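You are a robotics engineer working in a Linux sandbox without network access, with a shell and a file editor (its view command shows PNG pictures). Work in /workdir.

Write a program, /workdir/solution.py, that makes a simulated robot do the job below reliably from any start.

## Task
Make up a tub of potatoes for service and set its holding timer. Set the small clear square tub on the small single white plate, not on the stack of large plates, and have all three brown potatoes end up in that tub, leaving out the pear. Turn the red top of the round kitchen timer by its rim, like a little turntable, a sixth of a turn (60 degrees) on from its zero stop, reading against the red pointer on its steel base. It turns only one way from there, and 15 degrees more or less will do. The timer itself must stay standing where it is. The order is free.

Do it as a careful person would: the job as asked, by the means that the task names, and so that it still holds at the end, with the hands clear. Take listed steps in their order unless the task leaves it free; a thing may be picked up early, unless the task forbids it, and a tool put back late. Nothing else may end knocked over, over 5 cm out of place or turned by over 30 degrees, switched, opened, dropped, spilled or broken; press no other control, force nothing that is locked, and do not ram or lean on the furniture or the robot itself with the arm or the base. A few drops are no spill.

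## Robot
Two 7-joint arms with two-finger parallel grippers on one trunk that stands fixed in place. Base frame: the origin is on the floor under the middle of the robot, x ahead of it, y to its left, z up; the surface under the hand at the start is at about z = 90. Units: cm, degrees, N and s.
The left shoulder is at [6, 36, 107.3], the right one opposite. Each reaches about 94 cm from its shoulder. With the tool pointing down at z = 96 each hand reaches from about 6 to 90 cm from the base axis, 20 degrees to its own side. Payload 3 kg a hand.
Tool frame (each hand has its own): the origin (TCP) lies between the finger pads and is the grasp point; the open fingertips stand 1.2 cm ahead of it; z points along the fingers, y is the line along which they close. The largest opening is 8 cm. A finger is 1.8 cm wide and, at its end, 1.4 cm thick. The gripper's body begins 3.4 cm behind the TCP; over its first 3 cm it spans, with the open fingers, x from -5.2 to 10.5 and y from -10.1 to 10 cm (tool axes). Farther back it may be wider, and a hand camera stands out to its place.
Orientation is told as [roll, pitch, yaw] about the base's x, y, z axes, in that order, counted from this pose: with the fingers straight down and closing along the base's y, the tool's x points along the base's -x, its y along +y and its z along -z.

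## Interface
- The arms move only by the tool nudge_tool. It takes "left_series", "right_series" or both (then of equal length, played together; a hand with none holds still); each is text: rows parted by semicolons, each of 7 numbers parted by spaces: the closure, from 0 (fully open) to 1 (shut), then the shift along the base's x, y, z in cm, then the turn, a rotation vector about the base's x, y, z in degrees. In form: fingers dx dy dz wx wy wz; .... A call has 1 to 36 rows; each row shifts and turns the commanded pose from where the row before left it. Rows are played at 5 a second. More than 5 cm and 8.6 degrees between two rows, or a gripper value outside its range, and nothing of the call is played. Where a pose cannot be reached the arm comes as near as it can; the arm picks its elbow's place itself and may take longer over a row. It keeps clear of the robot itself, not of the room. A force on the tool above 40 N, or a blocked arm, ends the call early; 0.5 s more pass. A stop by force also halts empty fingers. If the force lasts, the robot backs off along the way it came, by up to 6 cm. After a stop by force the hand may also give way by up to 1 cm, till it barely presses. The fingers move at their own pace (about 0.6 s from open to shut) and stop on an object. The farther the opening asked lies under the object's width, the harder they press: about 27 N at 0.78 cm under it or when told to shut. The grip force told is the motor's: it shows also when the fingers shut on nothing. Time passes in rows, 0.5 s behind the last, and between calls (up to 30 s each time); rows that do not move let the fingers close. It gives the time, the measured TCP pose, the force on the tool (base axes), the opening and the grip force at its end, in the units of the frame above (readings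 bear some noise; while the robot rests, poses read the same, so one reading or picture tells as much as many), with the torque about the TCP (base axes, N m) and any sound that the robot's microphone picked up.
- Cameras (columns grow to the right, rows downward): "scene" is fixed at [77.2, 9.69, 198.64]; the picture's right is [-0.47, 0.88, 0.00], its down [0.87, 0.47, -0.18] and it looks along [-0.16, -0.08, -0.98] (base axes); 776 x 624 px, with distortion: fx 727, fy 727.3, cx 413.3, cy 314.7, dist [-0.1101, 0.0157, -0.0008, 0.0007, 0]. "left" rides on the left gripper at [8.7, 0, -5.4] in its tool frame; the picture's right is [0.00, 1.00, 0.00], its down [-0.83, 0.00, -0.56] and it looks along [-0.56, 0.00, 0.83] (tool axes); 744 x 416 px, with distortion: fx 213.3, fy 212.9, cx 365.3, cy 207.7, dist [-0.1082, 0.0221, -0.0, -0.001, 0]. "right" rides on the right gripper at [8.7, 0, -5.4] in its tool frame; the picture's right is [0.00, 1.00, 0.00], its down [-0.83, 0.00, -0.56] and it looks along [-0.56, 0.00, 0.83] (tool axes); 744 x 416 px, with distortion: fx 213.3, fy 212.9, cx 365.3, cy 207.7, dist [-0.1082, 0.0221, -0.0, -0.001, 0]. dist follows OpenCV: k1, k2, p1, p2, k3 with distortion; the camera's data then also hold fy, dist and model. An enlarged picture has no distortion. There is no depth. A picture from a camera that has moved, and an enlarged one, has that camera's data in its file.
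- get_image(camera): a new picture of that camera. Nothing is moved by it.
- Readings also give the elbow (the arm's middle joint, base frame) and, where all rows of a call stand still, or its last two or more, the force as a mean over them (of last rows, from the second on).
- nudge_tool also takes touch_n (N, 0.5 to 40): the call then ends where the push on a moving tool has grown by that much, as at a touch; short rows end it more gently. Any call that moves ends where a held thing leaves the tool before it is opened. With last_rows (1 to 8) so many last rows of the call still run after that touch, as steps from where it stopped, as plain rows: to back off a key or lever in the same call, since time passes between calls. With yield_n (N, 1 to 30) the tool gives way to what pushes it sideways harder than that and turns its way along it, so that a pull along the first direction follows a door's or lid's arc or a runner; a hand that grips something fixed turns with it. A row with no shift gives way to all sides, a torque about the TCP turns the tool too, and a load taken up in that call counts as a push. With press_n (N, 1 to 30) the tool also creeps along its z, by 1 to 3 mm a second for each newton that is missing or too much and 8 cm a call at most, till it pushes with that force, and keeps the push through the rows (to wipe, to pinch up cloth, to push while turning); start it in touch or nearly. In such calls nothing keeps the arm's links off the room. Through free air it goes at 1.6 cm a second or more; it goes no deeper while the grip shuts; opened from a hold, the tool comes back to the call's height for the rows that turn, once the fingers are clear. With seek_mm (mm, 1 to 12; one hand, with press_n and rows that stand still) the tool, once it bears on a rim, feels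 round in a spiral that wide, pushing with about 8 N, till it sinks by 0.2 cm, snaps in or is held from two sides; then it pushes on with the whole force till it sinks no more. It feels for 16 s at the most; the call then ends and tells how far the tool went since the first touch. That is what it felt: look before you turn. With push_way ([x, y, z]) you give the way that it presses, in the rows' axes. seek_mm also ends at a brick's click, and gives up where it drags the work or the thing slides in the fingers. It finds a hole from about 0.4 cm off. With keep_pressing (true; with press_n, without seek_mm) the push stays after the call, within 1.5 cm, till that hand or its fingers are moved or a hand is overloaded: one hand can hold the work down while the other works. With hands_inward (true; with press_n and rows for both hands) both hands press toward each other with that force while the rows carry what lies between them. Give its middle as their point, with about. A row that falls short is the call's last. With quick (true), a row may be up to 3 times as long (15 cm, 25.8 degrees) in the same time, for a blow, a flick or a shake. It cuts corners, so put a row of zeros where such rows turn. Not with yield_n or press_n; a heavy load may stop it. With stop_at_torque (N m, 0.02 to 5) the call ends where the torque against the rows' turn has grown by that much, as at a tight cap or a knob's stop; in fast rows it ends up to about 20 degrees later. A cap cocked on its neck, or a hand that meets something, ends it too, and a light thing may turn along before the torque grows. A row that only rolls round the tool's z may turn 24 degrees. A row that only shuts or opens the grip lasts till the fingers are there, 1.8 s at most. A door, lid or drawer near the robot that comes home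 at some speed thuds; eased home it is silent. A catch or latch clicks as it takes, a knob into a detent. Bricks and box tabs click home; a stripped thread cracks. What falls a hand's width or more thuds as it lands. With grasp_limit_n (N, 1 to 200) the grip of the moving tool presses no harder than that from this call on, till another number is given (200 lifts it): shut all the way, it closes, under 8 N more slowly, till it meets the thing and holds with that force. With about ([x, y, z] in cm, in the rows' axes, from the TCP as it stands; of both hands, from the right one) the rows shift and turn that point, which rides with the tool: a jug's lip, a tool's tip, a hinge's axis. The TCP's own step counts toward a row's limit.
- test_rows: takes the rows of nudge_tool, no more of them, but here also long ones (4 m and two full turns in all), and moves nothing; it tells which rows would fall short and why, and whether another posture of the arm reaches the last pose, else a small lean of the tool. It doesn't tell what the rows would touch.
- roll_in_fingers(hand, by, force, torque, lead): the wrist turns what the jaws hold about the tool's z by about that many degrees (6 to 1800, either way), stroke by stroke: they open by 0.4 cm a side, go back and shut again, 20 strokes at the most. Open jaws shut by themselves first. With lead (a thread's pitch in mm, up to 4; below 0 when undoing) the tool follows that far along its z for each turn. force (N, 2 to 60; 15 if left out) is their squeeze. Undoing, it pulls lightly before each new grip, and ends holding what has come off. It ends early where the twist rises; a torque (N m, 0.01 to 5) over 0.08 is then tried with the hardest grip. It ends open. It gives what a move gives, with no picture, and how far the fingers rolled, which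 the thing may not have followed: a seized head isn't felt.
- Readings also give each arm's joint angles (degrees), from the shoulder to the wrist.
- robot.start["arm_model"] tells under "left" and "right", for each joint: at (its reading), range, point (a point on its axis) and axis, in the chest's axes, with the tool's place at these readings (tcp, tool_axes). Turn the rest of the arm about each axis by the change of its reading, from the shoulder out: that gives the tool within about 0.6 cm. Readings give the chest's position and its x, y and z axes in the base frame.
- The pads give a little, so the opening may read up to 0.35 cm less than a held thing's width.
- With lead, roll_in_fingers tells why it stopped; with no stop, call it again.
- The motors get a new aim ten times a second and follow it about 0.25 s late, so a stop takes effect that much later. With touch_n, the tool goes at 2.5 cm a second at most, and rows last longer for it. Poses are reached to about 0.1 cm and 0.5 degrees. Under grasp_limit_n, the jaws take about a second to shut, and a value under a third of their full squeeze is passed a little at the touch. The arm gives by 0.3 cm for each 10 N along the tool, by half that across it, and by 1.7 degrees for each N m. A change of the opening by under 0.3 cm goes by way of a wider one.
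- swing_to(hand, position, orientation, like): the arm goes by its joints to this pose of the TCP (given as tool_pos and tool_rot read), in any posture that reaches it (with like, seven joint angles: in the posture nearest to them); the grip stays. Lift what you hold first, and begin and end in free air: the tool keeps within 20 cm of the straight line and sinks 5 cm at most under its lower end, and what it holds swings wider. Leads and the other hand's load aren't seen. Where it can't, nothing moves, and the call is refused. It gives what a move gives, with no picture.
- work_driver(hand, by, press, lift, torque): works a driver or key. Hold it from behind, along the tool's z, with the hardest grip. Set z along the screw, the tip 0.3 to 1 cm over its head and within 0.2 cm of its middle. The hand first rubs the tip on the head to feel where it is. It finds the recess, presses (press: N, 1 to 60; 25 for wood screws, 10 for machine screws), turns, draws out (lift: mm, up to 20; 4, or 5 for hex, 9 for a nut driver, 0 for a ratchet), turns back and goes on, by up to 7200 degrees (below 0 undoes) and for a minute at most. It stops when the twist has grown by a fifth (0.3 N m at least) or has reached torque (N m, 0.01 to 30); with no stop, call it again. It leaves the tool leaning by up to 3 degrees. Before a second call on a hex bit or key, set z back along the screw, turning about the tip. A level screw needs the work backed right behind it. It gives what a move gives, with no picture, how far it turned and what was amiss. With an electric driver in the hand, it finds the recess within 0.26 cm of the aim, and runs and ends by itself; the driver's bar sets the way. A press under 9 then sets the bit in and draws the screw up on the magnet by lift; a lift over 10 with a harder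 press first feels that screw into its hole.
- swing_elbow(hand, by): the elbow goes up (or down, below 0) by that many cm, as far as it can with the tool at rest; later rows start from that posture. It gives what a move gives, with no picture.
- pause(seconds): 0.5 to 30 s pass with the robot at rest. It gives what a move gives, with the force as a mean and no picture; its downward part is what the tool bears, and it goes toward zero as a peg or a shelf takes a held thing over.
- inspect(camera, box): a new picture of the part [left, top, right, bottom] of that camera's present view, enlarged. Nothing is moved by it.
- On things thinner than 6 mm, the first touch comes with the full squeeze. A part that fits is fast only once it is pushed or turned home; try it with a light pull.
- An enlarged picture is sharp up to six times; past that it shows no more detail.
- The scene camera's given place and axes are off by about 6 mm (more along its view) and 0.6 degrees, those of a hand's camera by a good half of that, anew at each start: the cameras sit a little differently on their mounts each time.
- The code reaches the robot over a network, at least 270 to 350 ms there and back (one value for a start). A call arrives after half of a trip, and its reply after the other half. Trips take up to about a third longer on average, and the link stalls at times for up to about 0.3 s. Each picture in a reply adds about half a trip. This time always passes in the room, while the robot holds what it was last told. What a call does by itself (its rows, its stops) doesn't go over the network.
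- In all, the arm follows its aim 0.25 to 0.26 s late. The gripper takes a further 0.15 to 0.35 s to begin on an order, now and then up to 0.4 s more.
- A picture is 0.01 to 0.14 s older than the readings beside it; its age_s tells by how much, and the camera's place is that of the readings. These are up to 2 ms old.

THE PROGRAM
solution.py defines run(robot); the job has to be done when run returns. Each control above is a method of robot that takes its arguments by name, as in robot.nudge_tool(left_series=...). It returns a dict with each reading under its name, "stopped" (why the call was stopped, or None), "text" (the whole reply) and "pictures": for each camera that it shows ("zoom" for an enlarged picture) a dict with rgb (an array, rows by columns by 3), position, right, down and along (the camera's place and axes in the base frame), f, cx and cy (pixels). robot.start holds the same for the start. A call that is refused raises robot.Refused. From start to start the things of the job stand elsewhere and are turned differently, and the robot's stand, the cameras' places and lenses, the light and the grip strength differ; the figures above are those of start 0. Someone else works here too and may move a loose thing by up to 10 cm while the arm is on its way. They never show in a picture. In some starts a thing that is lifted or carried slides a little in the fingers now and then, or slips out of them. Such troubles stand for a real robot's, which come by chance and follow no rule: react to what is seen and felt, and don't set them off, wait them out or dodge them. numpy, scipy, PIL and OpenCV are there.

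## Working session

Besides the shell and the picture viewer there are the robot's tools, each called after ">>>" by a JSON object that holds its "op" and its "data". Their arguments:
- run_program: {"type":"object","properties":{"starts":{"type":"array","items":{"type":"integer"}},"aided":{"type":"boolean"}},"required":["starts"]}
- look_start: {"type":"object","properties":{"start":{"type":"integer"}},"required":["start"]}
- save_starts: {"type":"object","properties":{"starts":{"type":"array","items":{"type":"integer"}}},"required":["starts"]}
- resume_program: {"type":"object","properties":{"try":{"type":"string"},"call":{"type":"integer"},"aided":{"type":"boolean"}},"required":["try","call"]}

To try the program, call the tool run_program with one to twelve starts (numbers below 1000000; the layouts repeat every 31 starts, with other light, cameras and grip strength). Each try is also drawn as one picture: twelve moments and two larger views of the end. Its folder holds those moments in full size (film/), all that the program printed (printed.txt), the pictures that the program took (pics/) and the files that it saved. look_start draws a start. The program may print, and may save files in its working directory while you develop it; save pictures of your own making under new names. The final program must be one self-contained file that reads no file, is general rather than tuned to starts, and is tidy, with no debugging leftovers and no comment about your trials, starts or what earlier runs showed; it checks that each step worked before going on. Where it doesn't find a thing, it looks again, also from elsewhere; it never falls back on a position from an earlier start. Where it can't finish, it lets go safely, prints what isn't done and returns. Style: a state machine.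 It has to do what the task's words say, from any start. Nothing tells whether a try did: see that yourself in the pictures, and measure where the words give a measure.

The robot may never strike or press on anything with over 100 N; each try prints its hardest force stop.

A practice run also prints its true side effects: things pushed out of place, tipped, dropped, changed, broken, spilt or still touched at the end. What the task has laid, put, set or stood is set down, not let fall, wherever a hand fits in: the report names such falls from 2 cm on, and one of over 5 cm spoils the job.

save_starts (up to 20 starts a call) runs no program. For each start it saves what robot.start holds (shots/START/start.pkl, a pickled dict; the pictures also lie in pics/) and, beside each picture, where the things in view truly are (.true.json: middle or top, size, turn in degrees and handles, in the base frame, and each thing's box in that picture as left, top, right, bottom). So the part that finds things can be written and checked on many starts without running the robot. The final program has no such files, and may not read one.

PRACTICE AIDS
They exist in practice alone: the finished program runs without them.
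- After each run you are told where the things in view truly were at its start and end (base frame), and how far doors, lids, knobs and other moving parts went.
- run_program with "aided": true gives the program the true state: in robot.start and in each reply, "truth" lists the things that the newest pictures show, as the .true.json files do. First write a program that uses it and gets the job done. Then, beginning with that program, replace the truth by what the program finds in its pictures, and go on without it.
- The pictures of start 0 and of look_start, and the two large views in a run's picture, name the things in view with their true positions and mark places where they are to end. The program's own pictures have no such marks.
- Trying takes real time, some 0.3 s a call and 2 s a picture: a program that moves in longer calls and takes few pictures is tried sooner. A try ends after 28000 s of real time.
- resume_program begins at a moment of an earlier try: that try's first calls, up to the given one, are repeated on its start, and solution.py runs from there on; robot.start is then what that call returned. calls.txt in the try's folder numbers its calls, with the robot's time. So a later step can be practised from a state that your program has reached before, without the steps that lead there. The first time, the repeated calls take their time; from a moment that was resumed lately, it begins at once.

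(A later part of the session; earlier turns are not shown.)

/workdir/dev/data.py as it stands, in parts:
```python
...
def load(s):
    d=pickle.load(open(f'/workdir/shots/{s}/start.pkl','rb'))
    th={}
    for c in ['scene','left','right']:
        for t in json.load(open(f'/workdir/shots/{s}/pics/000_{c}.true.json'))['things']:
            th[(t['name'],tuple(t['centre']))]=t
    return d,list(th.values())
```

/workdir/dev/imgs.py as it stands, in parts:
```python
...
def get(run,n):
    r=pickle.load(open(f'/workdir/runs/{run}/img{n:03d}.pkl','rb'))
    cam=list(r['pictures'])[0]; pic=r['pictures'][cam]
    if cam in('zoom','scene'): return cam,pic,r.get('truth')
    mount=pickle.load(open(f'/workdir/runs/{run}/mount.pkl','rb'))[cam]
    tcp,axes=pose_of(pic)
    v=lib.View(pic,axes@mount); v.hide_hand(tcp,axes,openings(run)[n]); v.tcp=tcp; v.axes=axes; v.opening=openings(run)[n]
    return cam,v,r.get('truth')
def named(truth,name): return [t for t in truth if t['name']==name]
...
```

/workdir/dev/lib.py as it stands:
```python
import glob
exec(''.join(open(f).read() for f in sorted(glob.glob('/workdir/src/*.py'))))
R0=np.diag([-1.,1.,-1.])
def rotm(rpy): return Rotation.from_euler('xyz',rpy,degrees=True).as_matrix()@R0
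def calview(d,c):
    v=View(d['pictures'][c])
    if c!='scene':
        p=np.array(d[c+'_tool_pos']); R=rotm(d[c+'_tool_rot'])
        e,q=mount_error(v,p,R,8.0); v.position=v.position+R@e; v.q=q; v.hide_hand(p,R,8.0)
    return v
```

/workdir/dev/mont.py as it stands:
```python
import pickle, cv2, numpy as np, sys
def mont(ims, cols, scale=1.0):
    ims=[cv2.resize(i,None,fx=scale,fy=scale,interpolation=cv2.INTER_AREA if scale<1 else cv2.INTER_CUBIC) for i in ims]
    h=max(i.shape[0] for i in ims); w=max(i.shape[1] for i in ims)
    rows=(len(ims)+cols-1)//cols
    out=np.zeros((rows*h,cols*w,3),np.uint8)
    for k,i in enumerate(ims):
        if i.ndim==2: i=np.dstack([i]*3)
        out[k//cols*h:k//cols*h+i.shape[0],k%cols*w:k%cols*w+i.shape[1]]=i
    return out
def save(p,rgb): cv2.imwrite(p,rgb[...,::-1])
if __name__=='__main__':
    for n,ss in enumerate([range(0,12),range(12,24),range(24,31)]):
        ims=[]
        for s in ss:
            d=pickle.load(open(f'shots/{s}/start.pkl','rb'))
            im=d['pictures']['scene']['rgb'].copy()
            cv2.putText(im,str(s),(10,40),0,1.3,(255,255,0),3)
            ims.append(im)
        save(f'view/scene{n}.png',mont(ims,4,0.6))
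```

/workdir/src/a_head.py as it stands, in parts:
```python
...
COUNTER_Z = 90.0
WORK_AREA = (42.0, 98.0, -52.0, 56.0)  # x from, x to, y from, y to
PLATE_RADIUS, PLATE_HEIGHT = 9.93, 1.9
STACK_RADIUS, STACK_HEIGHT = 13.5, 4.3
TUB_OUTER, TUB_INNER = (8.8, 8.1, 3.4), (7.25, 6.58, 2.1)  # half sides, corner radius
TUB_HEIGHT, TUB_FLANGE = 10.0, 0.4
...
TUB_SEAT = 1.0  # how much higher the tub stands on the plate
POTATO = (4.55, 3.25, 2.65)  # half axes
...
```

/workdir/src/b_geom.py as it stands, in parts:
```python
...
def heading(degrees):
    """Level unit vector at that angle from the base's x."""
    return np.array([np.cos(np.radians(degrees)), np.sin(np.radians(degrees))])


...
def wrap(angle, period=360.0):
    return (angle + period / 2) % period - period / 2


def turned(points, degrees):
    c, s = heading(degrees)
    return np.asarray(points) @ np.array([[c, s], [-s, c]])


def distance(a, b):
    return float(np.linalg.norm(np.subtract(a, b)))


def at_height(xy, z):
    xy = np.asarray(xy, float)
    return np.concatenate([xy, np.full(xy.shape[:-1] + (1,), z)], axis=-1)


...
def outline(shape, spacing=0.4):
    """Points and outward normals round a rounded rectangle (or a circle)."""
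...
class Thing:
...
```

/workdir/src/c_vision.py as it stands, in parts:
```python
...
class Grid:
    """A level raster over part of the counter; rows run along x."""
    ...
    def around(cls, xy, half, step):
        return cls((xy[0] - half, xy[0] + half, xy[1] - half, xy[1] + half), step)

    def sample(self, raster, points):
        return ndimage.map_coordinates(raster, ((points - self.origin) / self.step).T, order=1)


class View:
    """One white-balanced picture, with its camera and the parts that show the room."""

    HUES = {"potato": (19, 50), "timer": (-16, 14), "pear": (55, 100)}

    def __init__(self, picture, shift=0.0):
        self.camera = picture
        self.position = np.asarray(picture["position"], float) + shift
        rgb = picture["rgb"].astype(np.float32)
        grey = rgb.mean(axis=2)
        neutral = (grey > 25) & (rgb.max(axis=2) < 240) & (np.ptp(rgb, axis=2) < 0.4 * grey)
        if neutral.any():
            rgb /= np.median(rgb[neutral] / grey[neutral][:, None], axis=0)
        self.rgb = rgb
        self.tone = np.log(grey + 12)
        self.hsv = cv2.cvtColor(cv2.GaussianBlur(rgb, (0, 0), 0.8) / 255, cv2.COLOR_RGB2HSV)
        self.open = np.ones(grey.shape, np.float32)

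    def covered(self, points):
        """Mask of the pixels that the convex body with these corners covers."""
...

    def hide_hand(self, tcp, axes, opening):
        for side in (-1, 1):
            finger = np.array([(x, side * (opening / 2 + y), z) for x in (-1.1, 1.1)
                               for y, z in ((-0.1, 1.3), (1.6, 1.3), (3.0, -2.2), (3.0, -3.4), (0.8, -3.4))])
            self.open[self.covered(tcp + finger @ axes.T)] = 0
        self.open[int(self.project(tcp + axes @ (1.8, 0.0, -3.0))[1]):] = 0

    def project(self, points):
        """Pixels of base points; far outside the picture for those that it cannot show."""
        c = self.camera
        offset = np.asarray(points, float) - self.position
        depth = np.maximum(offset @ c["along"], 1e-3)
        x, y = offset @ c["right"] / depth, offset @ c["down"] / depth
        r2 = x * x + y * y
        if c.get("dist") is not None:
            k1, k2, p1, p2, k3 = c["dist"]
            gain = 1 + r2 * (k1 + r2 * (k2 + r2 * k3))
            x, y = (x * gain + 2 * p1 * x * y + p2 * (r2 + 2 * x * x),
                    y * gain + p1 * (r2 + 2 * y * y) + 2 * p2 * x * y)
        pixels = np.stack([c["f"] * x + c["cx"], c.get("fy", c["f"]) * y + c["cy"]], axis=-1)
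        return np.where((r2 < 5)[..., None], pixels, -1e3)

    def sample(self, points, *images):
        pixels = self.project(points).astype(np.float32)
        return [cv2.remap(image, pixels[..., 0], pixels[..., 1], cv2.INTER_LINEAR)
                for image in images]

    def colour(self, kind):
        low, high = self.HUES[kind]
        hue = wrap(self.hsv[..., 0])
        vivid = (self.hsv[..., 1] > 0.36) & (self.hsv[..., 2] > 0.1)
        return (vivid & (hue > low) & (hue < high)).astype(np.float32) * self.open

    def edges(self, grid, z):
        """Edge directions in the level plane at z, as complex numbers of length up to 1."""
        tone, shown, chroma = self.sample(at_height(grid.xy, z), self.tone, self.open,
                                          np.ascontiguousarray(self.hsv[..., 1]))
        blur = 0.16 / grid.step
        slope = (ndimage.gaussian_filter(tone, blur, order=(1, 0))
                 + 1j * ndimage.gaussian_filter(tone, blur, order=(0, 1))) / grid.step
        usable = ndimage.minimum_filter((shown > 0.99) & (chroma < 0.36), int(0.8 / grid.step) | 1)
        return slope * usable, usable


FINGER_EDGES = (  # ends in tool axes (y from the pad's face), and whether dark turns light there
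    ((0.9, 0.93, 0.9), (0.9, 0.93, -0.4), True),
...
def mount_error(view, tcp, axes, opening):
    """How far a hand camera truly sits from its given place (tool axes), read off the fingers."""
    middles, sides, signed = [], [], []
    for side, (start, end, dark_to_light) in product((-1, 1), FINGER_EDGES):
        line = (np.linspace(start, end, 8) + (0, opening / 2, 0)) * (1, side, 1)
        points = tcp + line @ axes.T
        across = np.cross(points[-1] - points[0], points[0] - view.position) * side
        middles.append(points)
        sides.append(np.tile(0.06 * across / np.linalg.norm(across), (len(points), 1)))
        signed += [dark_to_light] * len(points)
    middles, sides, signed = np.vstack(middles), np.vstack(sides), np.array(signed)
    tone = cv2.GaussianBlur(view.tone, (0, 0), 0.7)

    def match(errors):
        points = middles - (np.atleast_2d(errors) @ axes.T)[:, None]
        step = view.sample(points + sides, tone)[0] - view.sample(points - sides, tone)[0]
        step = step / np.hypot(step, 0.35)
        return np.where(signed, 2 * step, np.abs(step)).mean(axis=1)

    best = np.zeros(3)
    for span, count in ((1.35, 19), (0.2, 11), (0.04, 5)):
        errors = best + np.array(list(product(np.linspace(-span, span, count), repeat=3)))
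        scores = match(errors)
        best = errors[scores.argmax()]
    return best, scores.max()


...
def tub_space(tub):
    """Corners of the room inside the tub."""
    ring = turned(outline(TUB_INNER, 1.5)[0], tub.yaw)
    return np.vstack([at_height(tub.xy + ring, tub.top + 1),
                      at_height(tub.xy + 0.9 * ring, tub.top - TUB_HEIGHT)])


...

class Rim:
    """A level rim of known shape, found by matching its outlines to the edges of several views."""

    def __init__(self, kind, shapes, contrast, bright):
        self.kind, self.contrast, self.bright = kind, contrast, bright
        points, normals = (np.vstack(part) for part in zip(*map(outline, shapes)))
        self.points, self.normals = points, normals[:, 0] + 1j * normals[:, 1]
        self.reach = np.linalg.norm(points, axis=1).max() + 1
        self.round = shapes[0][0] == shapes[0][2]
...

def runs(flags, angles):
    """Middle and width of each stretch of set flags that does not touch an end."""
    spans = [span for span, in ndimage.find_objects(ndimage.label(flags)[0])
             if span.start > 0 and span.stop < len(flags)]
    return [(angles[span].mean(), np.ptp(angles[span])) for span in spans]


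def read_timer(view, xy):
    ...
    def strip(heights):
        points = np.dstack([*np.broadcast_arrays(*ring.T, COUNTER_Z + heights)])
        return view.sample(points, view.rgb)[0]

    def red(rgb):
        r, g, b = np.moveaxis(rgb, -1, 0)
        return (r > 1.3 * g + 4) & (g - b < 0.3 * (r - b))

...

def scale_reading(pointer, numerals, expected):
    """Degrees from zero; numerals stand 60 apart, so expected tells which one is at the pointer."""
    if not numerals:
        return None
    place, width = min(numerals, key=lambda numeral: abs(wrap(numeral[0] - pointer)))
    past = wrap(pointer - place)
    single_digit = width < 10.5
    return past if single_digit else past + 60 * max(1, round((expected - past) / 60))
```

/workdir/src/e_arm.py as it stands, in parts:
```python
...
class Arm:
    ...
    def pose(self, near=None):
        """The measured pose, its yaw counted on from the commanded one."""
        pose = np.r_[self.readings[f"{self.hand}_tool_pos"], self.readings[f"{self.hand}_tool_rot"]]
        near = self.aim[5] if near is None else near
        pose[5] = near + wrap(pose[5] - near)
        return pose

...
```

```bash
cd /workdir && python3 - <<'E'
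s=open('src/c_vision.py').read()

def cut(s,a,b,new):
    i=s.index(a); j=s.index(b,i) if b else len(s)
    return s[:i]+new+s[j:]

s=cut(s,'''    def sample(self, raster, points):''','''class View:''','''    def sample(self, raster, points):
        cells = ((points - self.origin) / self.step).astype(np.float32)
        return cv2.remap(raster, cells[..., 1], cells[..., 0], cv2.INTER_LINEAR)

    def least(self, raster, width):
        """Each cell's least value over a square of that width."""
        return ndimage.minimum_filter(raster, int(width / self.step) | 1)


''')
s=s.replace("        self.rgb = rgb\n        self.tone = np.log(grey + 12)\n","        self.rgb, self.grey = rgb, rgb.mean(axis=2)\n")
s=s.replace("tone = cv2.GaussianBlur(view.tone, (0, 0), 0.7)","tone = cv2.GaussianBlur(np.log(view.grey + 12), (0, 0), 0.7)")
s=cut(s,'''    def hide_hand(''','''    def project(''','''    def hide_hand(self, tcp, axes, opening, with_potato=False):
        bodies = [[(x, side * (opening / 2 + y), z) for x in (-1.1, 1.1)
                   for y, z in ((-0.1, 1.3), (1.6, 1.3), (3.0, -2.2), (3.0, -3.4), (0.8, -3.4))]
                  for side in (-1, 1)]
        if with_potato:
            bodies.append([*product((-5, 5), (-2.5, 2.5), (-1, 2.5)),
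                           *product((-3, 3), (-3.6, 3.6), (-2.2, 3.6))])
        for body in bodies:
            self.open[self.covered(tcp + np.array(body) @ axes.T)] = 0
        self.open[int(self.project(tcp + axes @ (1.8, 0.0, -3.0))[1]):] = 0

    def shows(self, xy, radius, z):
        """Whether most of a level disc lies in open view."""
        disc = xy + radius * heading(np.arange(0, 360, 30)).T
        return self.sample(at_height(disc, z)[None], self.open)[0].mean() > 0.7

''')
s=cut(s,'''    def edges(self''','''FINGER_EDGES''','''    def edges(self, grid, z, clear):
        """Edges in the level plane at z: their direction away from a rim, and their weight.

        A white rim is lighter than what lies beside it. A clear rim is faint: it lightens a dark
        background and dims a bright one.
        """
        grey, shown, chroma = self.sample(at_height(grid.xy, z), self.grey, self.open,
                                          np.ascontiguousarray(self.hsv[..., 1]))
        tone = cv2.GaussianBlur(np.log(grey + 12), (0, 0), 0.15 / grid.step)
        along_x, along_y = np.gradient(tone, grid.step)
        sign = grid.least((shown > 0.99) & (chroma < 0.36), 0.8).astype(np.float32)
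        contrast = 0.25
        if clear:
            level = np.median(self.grey[self.open > 0])
            low, high = grid.least(grey, 0.6), -grid.least(-grey, 0.6)
            faint = grid.least(high - low < 0.8 * level, 0.4)
            sign *= faint * ((low < 1.8 * level) - 0.7 * (low > 2.5 * level))
            contrast = np.where(sign < 0, 0.035, 0.07)
        gain = -sign / np.sqrt(along_x ** 2 + along_y ** 2 + contrast ** 2)
        return np.dstack([gain * along_x, gain * along_y, np.abs(sign)]).astype(np.float32)


''')
s=cut(s,'''class Rim:''','''def runs(flags''','''def find_heap(view, tub):
    """Level points, one for each square cm, that potatoes in the tub cover as seen from above."""
    grid = Grid.around(tub.xy, 12, 1.0)
    brown = view.colour("potato") * view.covered(tub_space(tub))
    return grid.xy[view.sample(at_height(grid.xy, tub.top - TUB_HEIGHT + POTATO[2]), brown)[0] > 0.5]


class Rim:
    """A level rim of known shape, found by matching its outlines to the edges in a view."""

    STEP = 0.125

    def __init__(self, kind, outer, inner=None):
        self.kind, self.clear = kind, inner is not None
        self.points, self.normals = outline(outer)
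        if inner:
            points, normals = outline(inner)
            self.points = np.vstack([self.points, points])
            self.normals = np.vstack([self.normals, -normals])
        self.reach = np.ceil(np.linalg.norm(self.points, axis=1).max()) + 2

    def _coarse(self, grid, edges):
        """The best place and yaw on a raster of half the fineness."""
        field = np.ascontiguousarray(cv2.GaussianBlur(edges[..., :2], (0, 0), 1.6)[::2, ::2])
        half = int(self.reach / (2 * self.STEP))
        best = (-np.inf, None)
        for yaw in range(0, 180, 5) if self.clear else [0]:
            template = np.zeros((2 * half + 1, 2 * half + 1, 2), np.float32)
            cells = np.round(turned(self.points, yaw) / (2 * self.STEP)).astype(int) + half
            np.add.at(template, tuple(cells.T), turned(self.normals, yaw))
            score = cv2.matchTemplate(field, template, cv2.TM_CCORR)
            row, column = np.unravel_index(score.argmax(), score.shape)
            if score[row, column] > best[0]:
                best = (score[row, column], (*grid.xy[2 * (row + half), 2 * (column + half)], yaw))
        return np.array(best[1])

    def _refine(self, grid, edges, pose):
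        shifts = np.linspace(-1, 1, 5)
        offsets = np.array(list(product(shifts, repeat=2)))
        least_seen = (0.5 if self.clear else 0.7) * len(self.points)
        for span in (0.6, 0.25, 0.1):
            fits = []
            for yaw in pose[2] + 7 * span * shifts if self.clear else [0]:
                places = pose[:2] + span * offsets
                seen = grid.sample(edges, places[:, None] + turned(self.points, yaw))
                match = (seen[..., :2] * turned(self.normals, yaw)).sum(axis=(1, 2))
                match /= np.maximum(seen[..., 2].sum(axis=1), least_seen)
                fits.append((match.max(), *places[match.argmax()], yaw))
            quality, *pose = max(fits)
        return quality, *pose

    def find(self, view, z, near=None, within=12.0):
        """The best match, anywhere or near a place; its quality lies between 0 and 1."""
        area = WORK_AREA if near is None else np.repeat(near, 2) + within * np.array([-1, 1, -1, 1])
        grid = Grid(area + self.reach * np.array([-1, 1, -1, 1]), self.STEP)
        edges = view.edges(grid, z, self.clear)
        guess = self._coarse(grid, edges)
        quality, x, y, yaw = max(self._refine(grid, edges, guess + (0, 0, turn)) for turn in (0, 90))
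        return Thing(self.kind, np.array([x, y]), wrap(yaw, 180), z, quality)


TUB_RIM = Rim("tub", TUB_OUTER, TUB_INNER)
PLATE_RIM = Rim("plate", (PLATE_RADIUS,) * 3)
STACK_RIM = Rim("stack", (STACK_RADIUS,) * 3)


def find_plate(view, near=None):
    """The single small plate, which has no larger plate's rim round it."""
    plate = PLATE_RIM.find(view, COUNTER_Z + PLATE_HEIGHT, near)
    if plate.quality < 0.45:
        return None
    stack = STACK_RIM.find(view, COUNTER_Z + STACK_HEIGHT, plate.xy, within=2.5)
    return plate if stack.quality < plate.quality else None


def find_tub(view, plate, near=None):
    """The tub, on the counter or on the plate."""
    rim = COUNTER_Z + TUB_HEIGHT - TUB_FLANGE
    tub = TUB_RIM.find(view, rim, near)
    if plate and min(distance(xy, plate.xy) for xy in (tub.xy, near) if xy is not None) < PLATE_RADIUS:
        seated = TUB_RIM.find(view, rim + TUB_SEAT, plate.xy, within=PLATE_RADIUS)
        if distance(tub.xy, plate.xy) < PLATE_RADIUS or seated.quality > tub.quality:
            tub = seated
    tub.top += TUB_FLANGE
    return tub if tub.quality > 0.54 else None


''')
s=cut(s,'''    def red(rgb):''','''def scale_reading''','''    def redness(heights):
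        rgb = strip(heights) + 4
        return np.log(rgb[..., 0] / rgb[..., 1])

    levels = np.arange(4.4, 6.0, 0.02)
    cap = levels[(redness(levels[:, None]) > 0.3).argmax(axis=0)]
    cap = np.polyval(np.polyfit(angles, ndimage.median_filter(cap, 31), 2), angles)
    on_base = np.median(redness(cap - np.arange(1.85, 2.45, 0.02)[:, None]), axis=0)
    on_base -= ndimage.grey_opening(on_base, 41)
    marks = [mark for mark in runs(on_base > max(0.1, on_base.max() / 2), angles) if 1.5 < mark[1] < 7]
    if len(marks) != 1:
        return None
    band = strip(cap - np.arange(0.18, 0.56, 0.02)[:, None]).mean(axis=2)
    paper = ndimage.grey_closing(band.max(axis=0), 41)
    inked = ndimage.binary_closing(band.min(axis=0) < 0.78 * paper, np.ones(17), border_value=1)
    numerals = [(facing + middle, width) for middle, width in runs(inked, angles) if 4 < width < 20]
    return facing + marks[0][0], numerals


''')
open('src/c_vision.py','w').write(s)
E
python3 dev/t10.py | grep -v "read None ptr err None"; cat > dev/t11.py <<'EOF'
import sys; sys.path.insert(0,'/workdir/dev')
from imgs import *; import time
from lib import *
ds=pickle.load(open('/workdir/dev/tubs.pkl','rb'))
for run,n,cam,vis,d,k,tub in ds:
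    _,v,t=get(run,n)
    if 5.6<v.opening<7: v.hide_hand(v.tcp,v.axes,v.opening,True)
    xy=np.array(tub['centre'][:2]); pl=named(t,'side plate')
    t0=time.process_time()
    p=find_plate(v); t1=time.process_time()
    tp=Thing('plate',np.array(pl[0]['centre'][:2])) if pl else None
    f=find_tub(v,tp,xy if tub['centre'][2]>95.5 else None); t2=time.process_time()
    e=f and distance(f.xy,xy); ep=p and tp and distance(p.xy,tp.xy)
    if not f or e>0.6 or not p or (ep or 0)>0.6 or f.quality<0.6 or p.quality<0.55 or abs(wrap(f.yaw-tub['yaw'],180))>4:
        print(run,n,cam,d,k,'tub',f and (round(e,2),round(wrap(f.yaw-tub['yaw'],180)),round(float(f.quality),2)),'plate',p and (ep and round(ep,2),round(float(p.quality),2)),'cpu %.1f %.1f'%(t1-t0,t2-t1))
EOF
time python3 dev/t11.py
```

```text
006_start0 139 off -5 true 0.0 read 0.2 ptr err -2.2
006_start0 152 off 1 true 59.1 read 59.0 ptr err -1.4
007_start1 405 off 1 true 0.0 read 0.2 ptr err -1.0
007_start1 418 off -4 true 55.0 read 54.9 ptr err -2.0
007_start1 430 off 1 true 58.9 read 58.9 ptr err -0.7
007_start2 157 off -32 true 0.0 read 0.2 ptr err -2.8
007_start3 138 off -24 true 0.0 read 0.0 ptr err -2.4
007_start3 151 off -5 true 53.2 read 53.1 ptr err -2.3
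007_start3 164 off 1 true 59.0 read 58.9 ptr err -2.2
007_start5 139 off -14 true 0.0 read 0.1 ptr err -3.1
007_start5 152 off -2 true 58.4 read 58.4 ptr err -2.3
007_start6 138 off -30 true 0.0 read 0.4 ptr err -1.7
007_start6 151 off -8 true 50.7 read 50.9 ptr err -1.1
007_start6 164 off -0 true 58.8 read 58.8 ptr err -0.6
006_start0 50 right 8 1 tub (0.13, 1, 0.63) plate (0.55, 0.51) cpu 0.5 0.7
006_start0 82 right 8 2 tub (0.18, 2, 0.64) plate (0.48, 0.48) cpu 0.3 0.7
006_start0 114 right 8 3 tub (0.16, 0, 0.65) plate None cpu 0.3 0.7
007_start1 4 left 25 0 tub (0.74, -1, 0.82) plate (0.55, 0.89) cpu 0.3 1.3
007_start1 19 left 25 0 tub (1.08, -1, 0.79) plate (0.58, 0.9) cpu 0.3 1.3
007_start1 48 left 12 0 tub (0.16, -1, 0.56) plate (0.15, 0.77) cpu 0.3 0.7
007_start1 82 right 9 1 tub (0.2, -2, 0.85) plate (0.5, 0.48) cpu 0.2 0.6
007_start1 114 right 8 2 tub (0.07, -1, 0.87) plate (0.52, 0.5) cpu 0.3 0.5
007_start2 4 left 37 0 tub (0.63, 1, 0.76) plate (0.48, 0.89) cpu 0.3 1.2
007_start2 47 right 9 1 tub (0.14, 0, 0.81) plate None cpu 0.2 0.4
007_start2 79 right 8 2 tub (0.15, -1, 0.8) plate (0.48, 0.49) cpu 0.3 0.7
007_start2 90 left 35 2 tub None plate (0.38, 0.91) cpu 0.3 0.6
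007_start2 93 right 27 2 tub (0.76, 3, 0.62) plate (0.22, 0.96) cpu 0.3 0.6
007_start2 113 left 36 2 tub None plate (0.38, 0.91) cpu 0.2 0.5
007_start2 126 right 9 3 tub (0.04, 0, 0.75) plate None cpu 0.3 0.7
007_start2 137 left 36 3 tub None plate (0.38, 0.9) cpu 0.3 0.5
007_start2 140 right 27 3 tub (0.83, 3, 0.66) plate (0.22, 0.96) cpu 0.3 0.6
007_start2 224 left 36 3 tub None plate (0.43, 0.9) cpu 0.4 0.6
007_start22 20 right 10 0 tub (0.26, -3, 0.59) plate (0.39, 0.62) cpu 0.2 0.5
007_start22 23 right 28 0 tub (0.69, 2, 0.55) plate (0.15, 0.9) cpu 0.2 0.5
007_start22 133 right 7 1 tub (1.56, 89, 0.66) plate (0.21, 0.48) cpu 0.2 0.5
007_start22 139 right 28 1 tub None plate (0.2, 0.91) cpu 0.2 0.5
007_start22 144 left 43 1 tub (1.73, -89, 0.75) plate (0.25, 0.84) cpu 0.3 0.4
007_start22 147 right 35 1 tub (1.54, -90, 0.58) plate (0.18, 0.95) cpu 0.4 0.7
007_start22 234 left 43 1 tub (1.74, -90, 0.75) plate (0.29, 0.83) cpu 0.3 0.4
007_start22 325 right 7 2 tub (0.39, 0, 0.57) plate (0.18, 0.52) cpu 0.2 0.4
007_start22 331 right 28 2 tub None plate (0.18, 0.92) cpu 0.3 0.4
007_start22 336 left 43 2 tub (1.77, -90, 0.75) plate (0.32, 0.83) cpu 0.2 0.4
007_start22 339 right 35 2 tub (0.96, 1, 0.7) plate (0.18, 0.95) cpu 0.3 0.4
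007_start3 4 left 37 0 tub (0.53, -1, 0.71) plate (0.68, 0.86) cpu 0.3 1.0
007_start3 23 right 21 0 tub (0.65, 1, 0.66) plate (0.2, 0.76) cpu 0.2 0.5
007_start3 47 right 8 1 tub (0.15, -1, 0.61) plate (0.54, 0.5) cpu 0.3 0.5
007_start3 79 right 8 2 tub (0.12, -1, 0.63) plate (0.51, 0.51) cpu 0.3 0.6
007_start3 111 right 8 3 tub (0.1, 1, 0.7) plate (0.39, 0.47) cpu 0.2 0.4
007_start3 122 left 36 3 tub (0.68, -88, 0.68) plate (0.45, 0.91) cpu 0.4 0.6
007_start3 125 right 28 3 tub (1.26, -89, 0.68) plate (0.25, 0.96) cpu 0.3 0.7
007_start5 20 right 12 0 tub (0.25, -3, 0.6) plate (0.32, 0.57) cpu 0.4 0.6
007_start5 50 right 9 1 tub (0.1, 0, 0.84) plate None cpu 0.3 0.7
007_start5 82 right 9 2 tub (0.08, 0, 0.86) plate None cpu 0.3 0.7
007_start5 114 right 9 3 tub (0.11, 0, 0.83) plate None cpu 0.4 0.7
007_start6 4 left 40 0 tub (0.67, 2, 0.69) plate (0.59, 0.89) cpu 0.3 1.3
007_start6 38 right 26 0 tub (0.61, 3, 0.67) plate (0.36, 0.88) cpu 0.4 0.6
007_start6 47 right 8 1 tub (0.14, -2, 0.66) plate (0.51, 0.5) cpu 0.5 0.7
007_start6 55 right 26 1 tub (0.61, 3, 0.7) plate (0.36, 0.88) cpu 0.4 0.6
007_start6 79 right 8 2 tub (0.16, -2, 0.67) plate (0.55, 0.51) cpu 0.5 0.6
007_start6 111 right 8 3 tub (0.15, -1, 0.68) plate None cpu 0.3 0.6
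007_start6 117 right 26 3 tub (0.74, 1, 0.64) plate (0.36, 0.86) cpu 0.4 0.6
007_start6 122 left 38 3 tub (1.01, -87, 0.65) plate (0.49, 0.93) cpu 0.4 0.7
007_start6 125 right 30 3 tub (0.82, 1, 0.64) plate (0.41, 0.94) cpu 0.4 0.6
real	1m54.586s
user	1m48.443s
sys	0m8.700s
```

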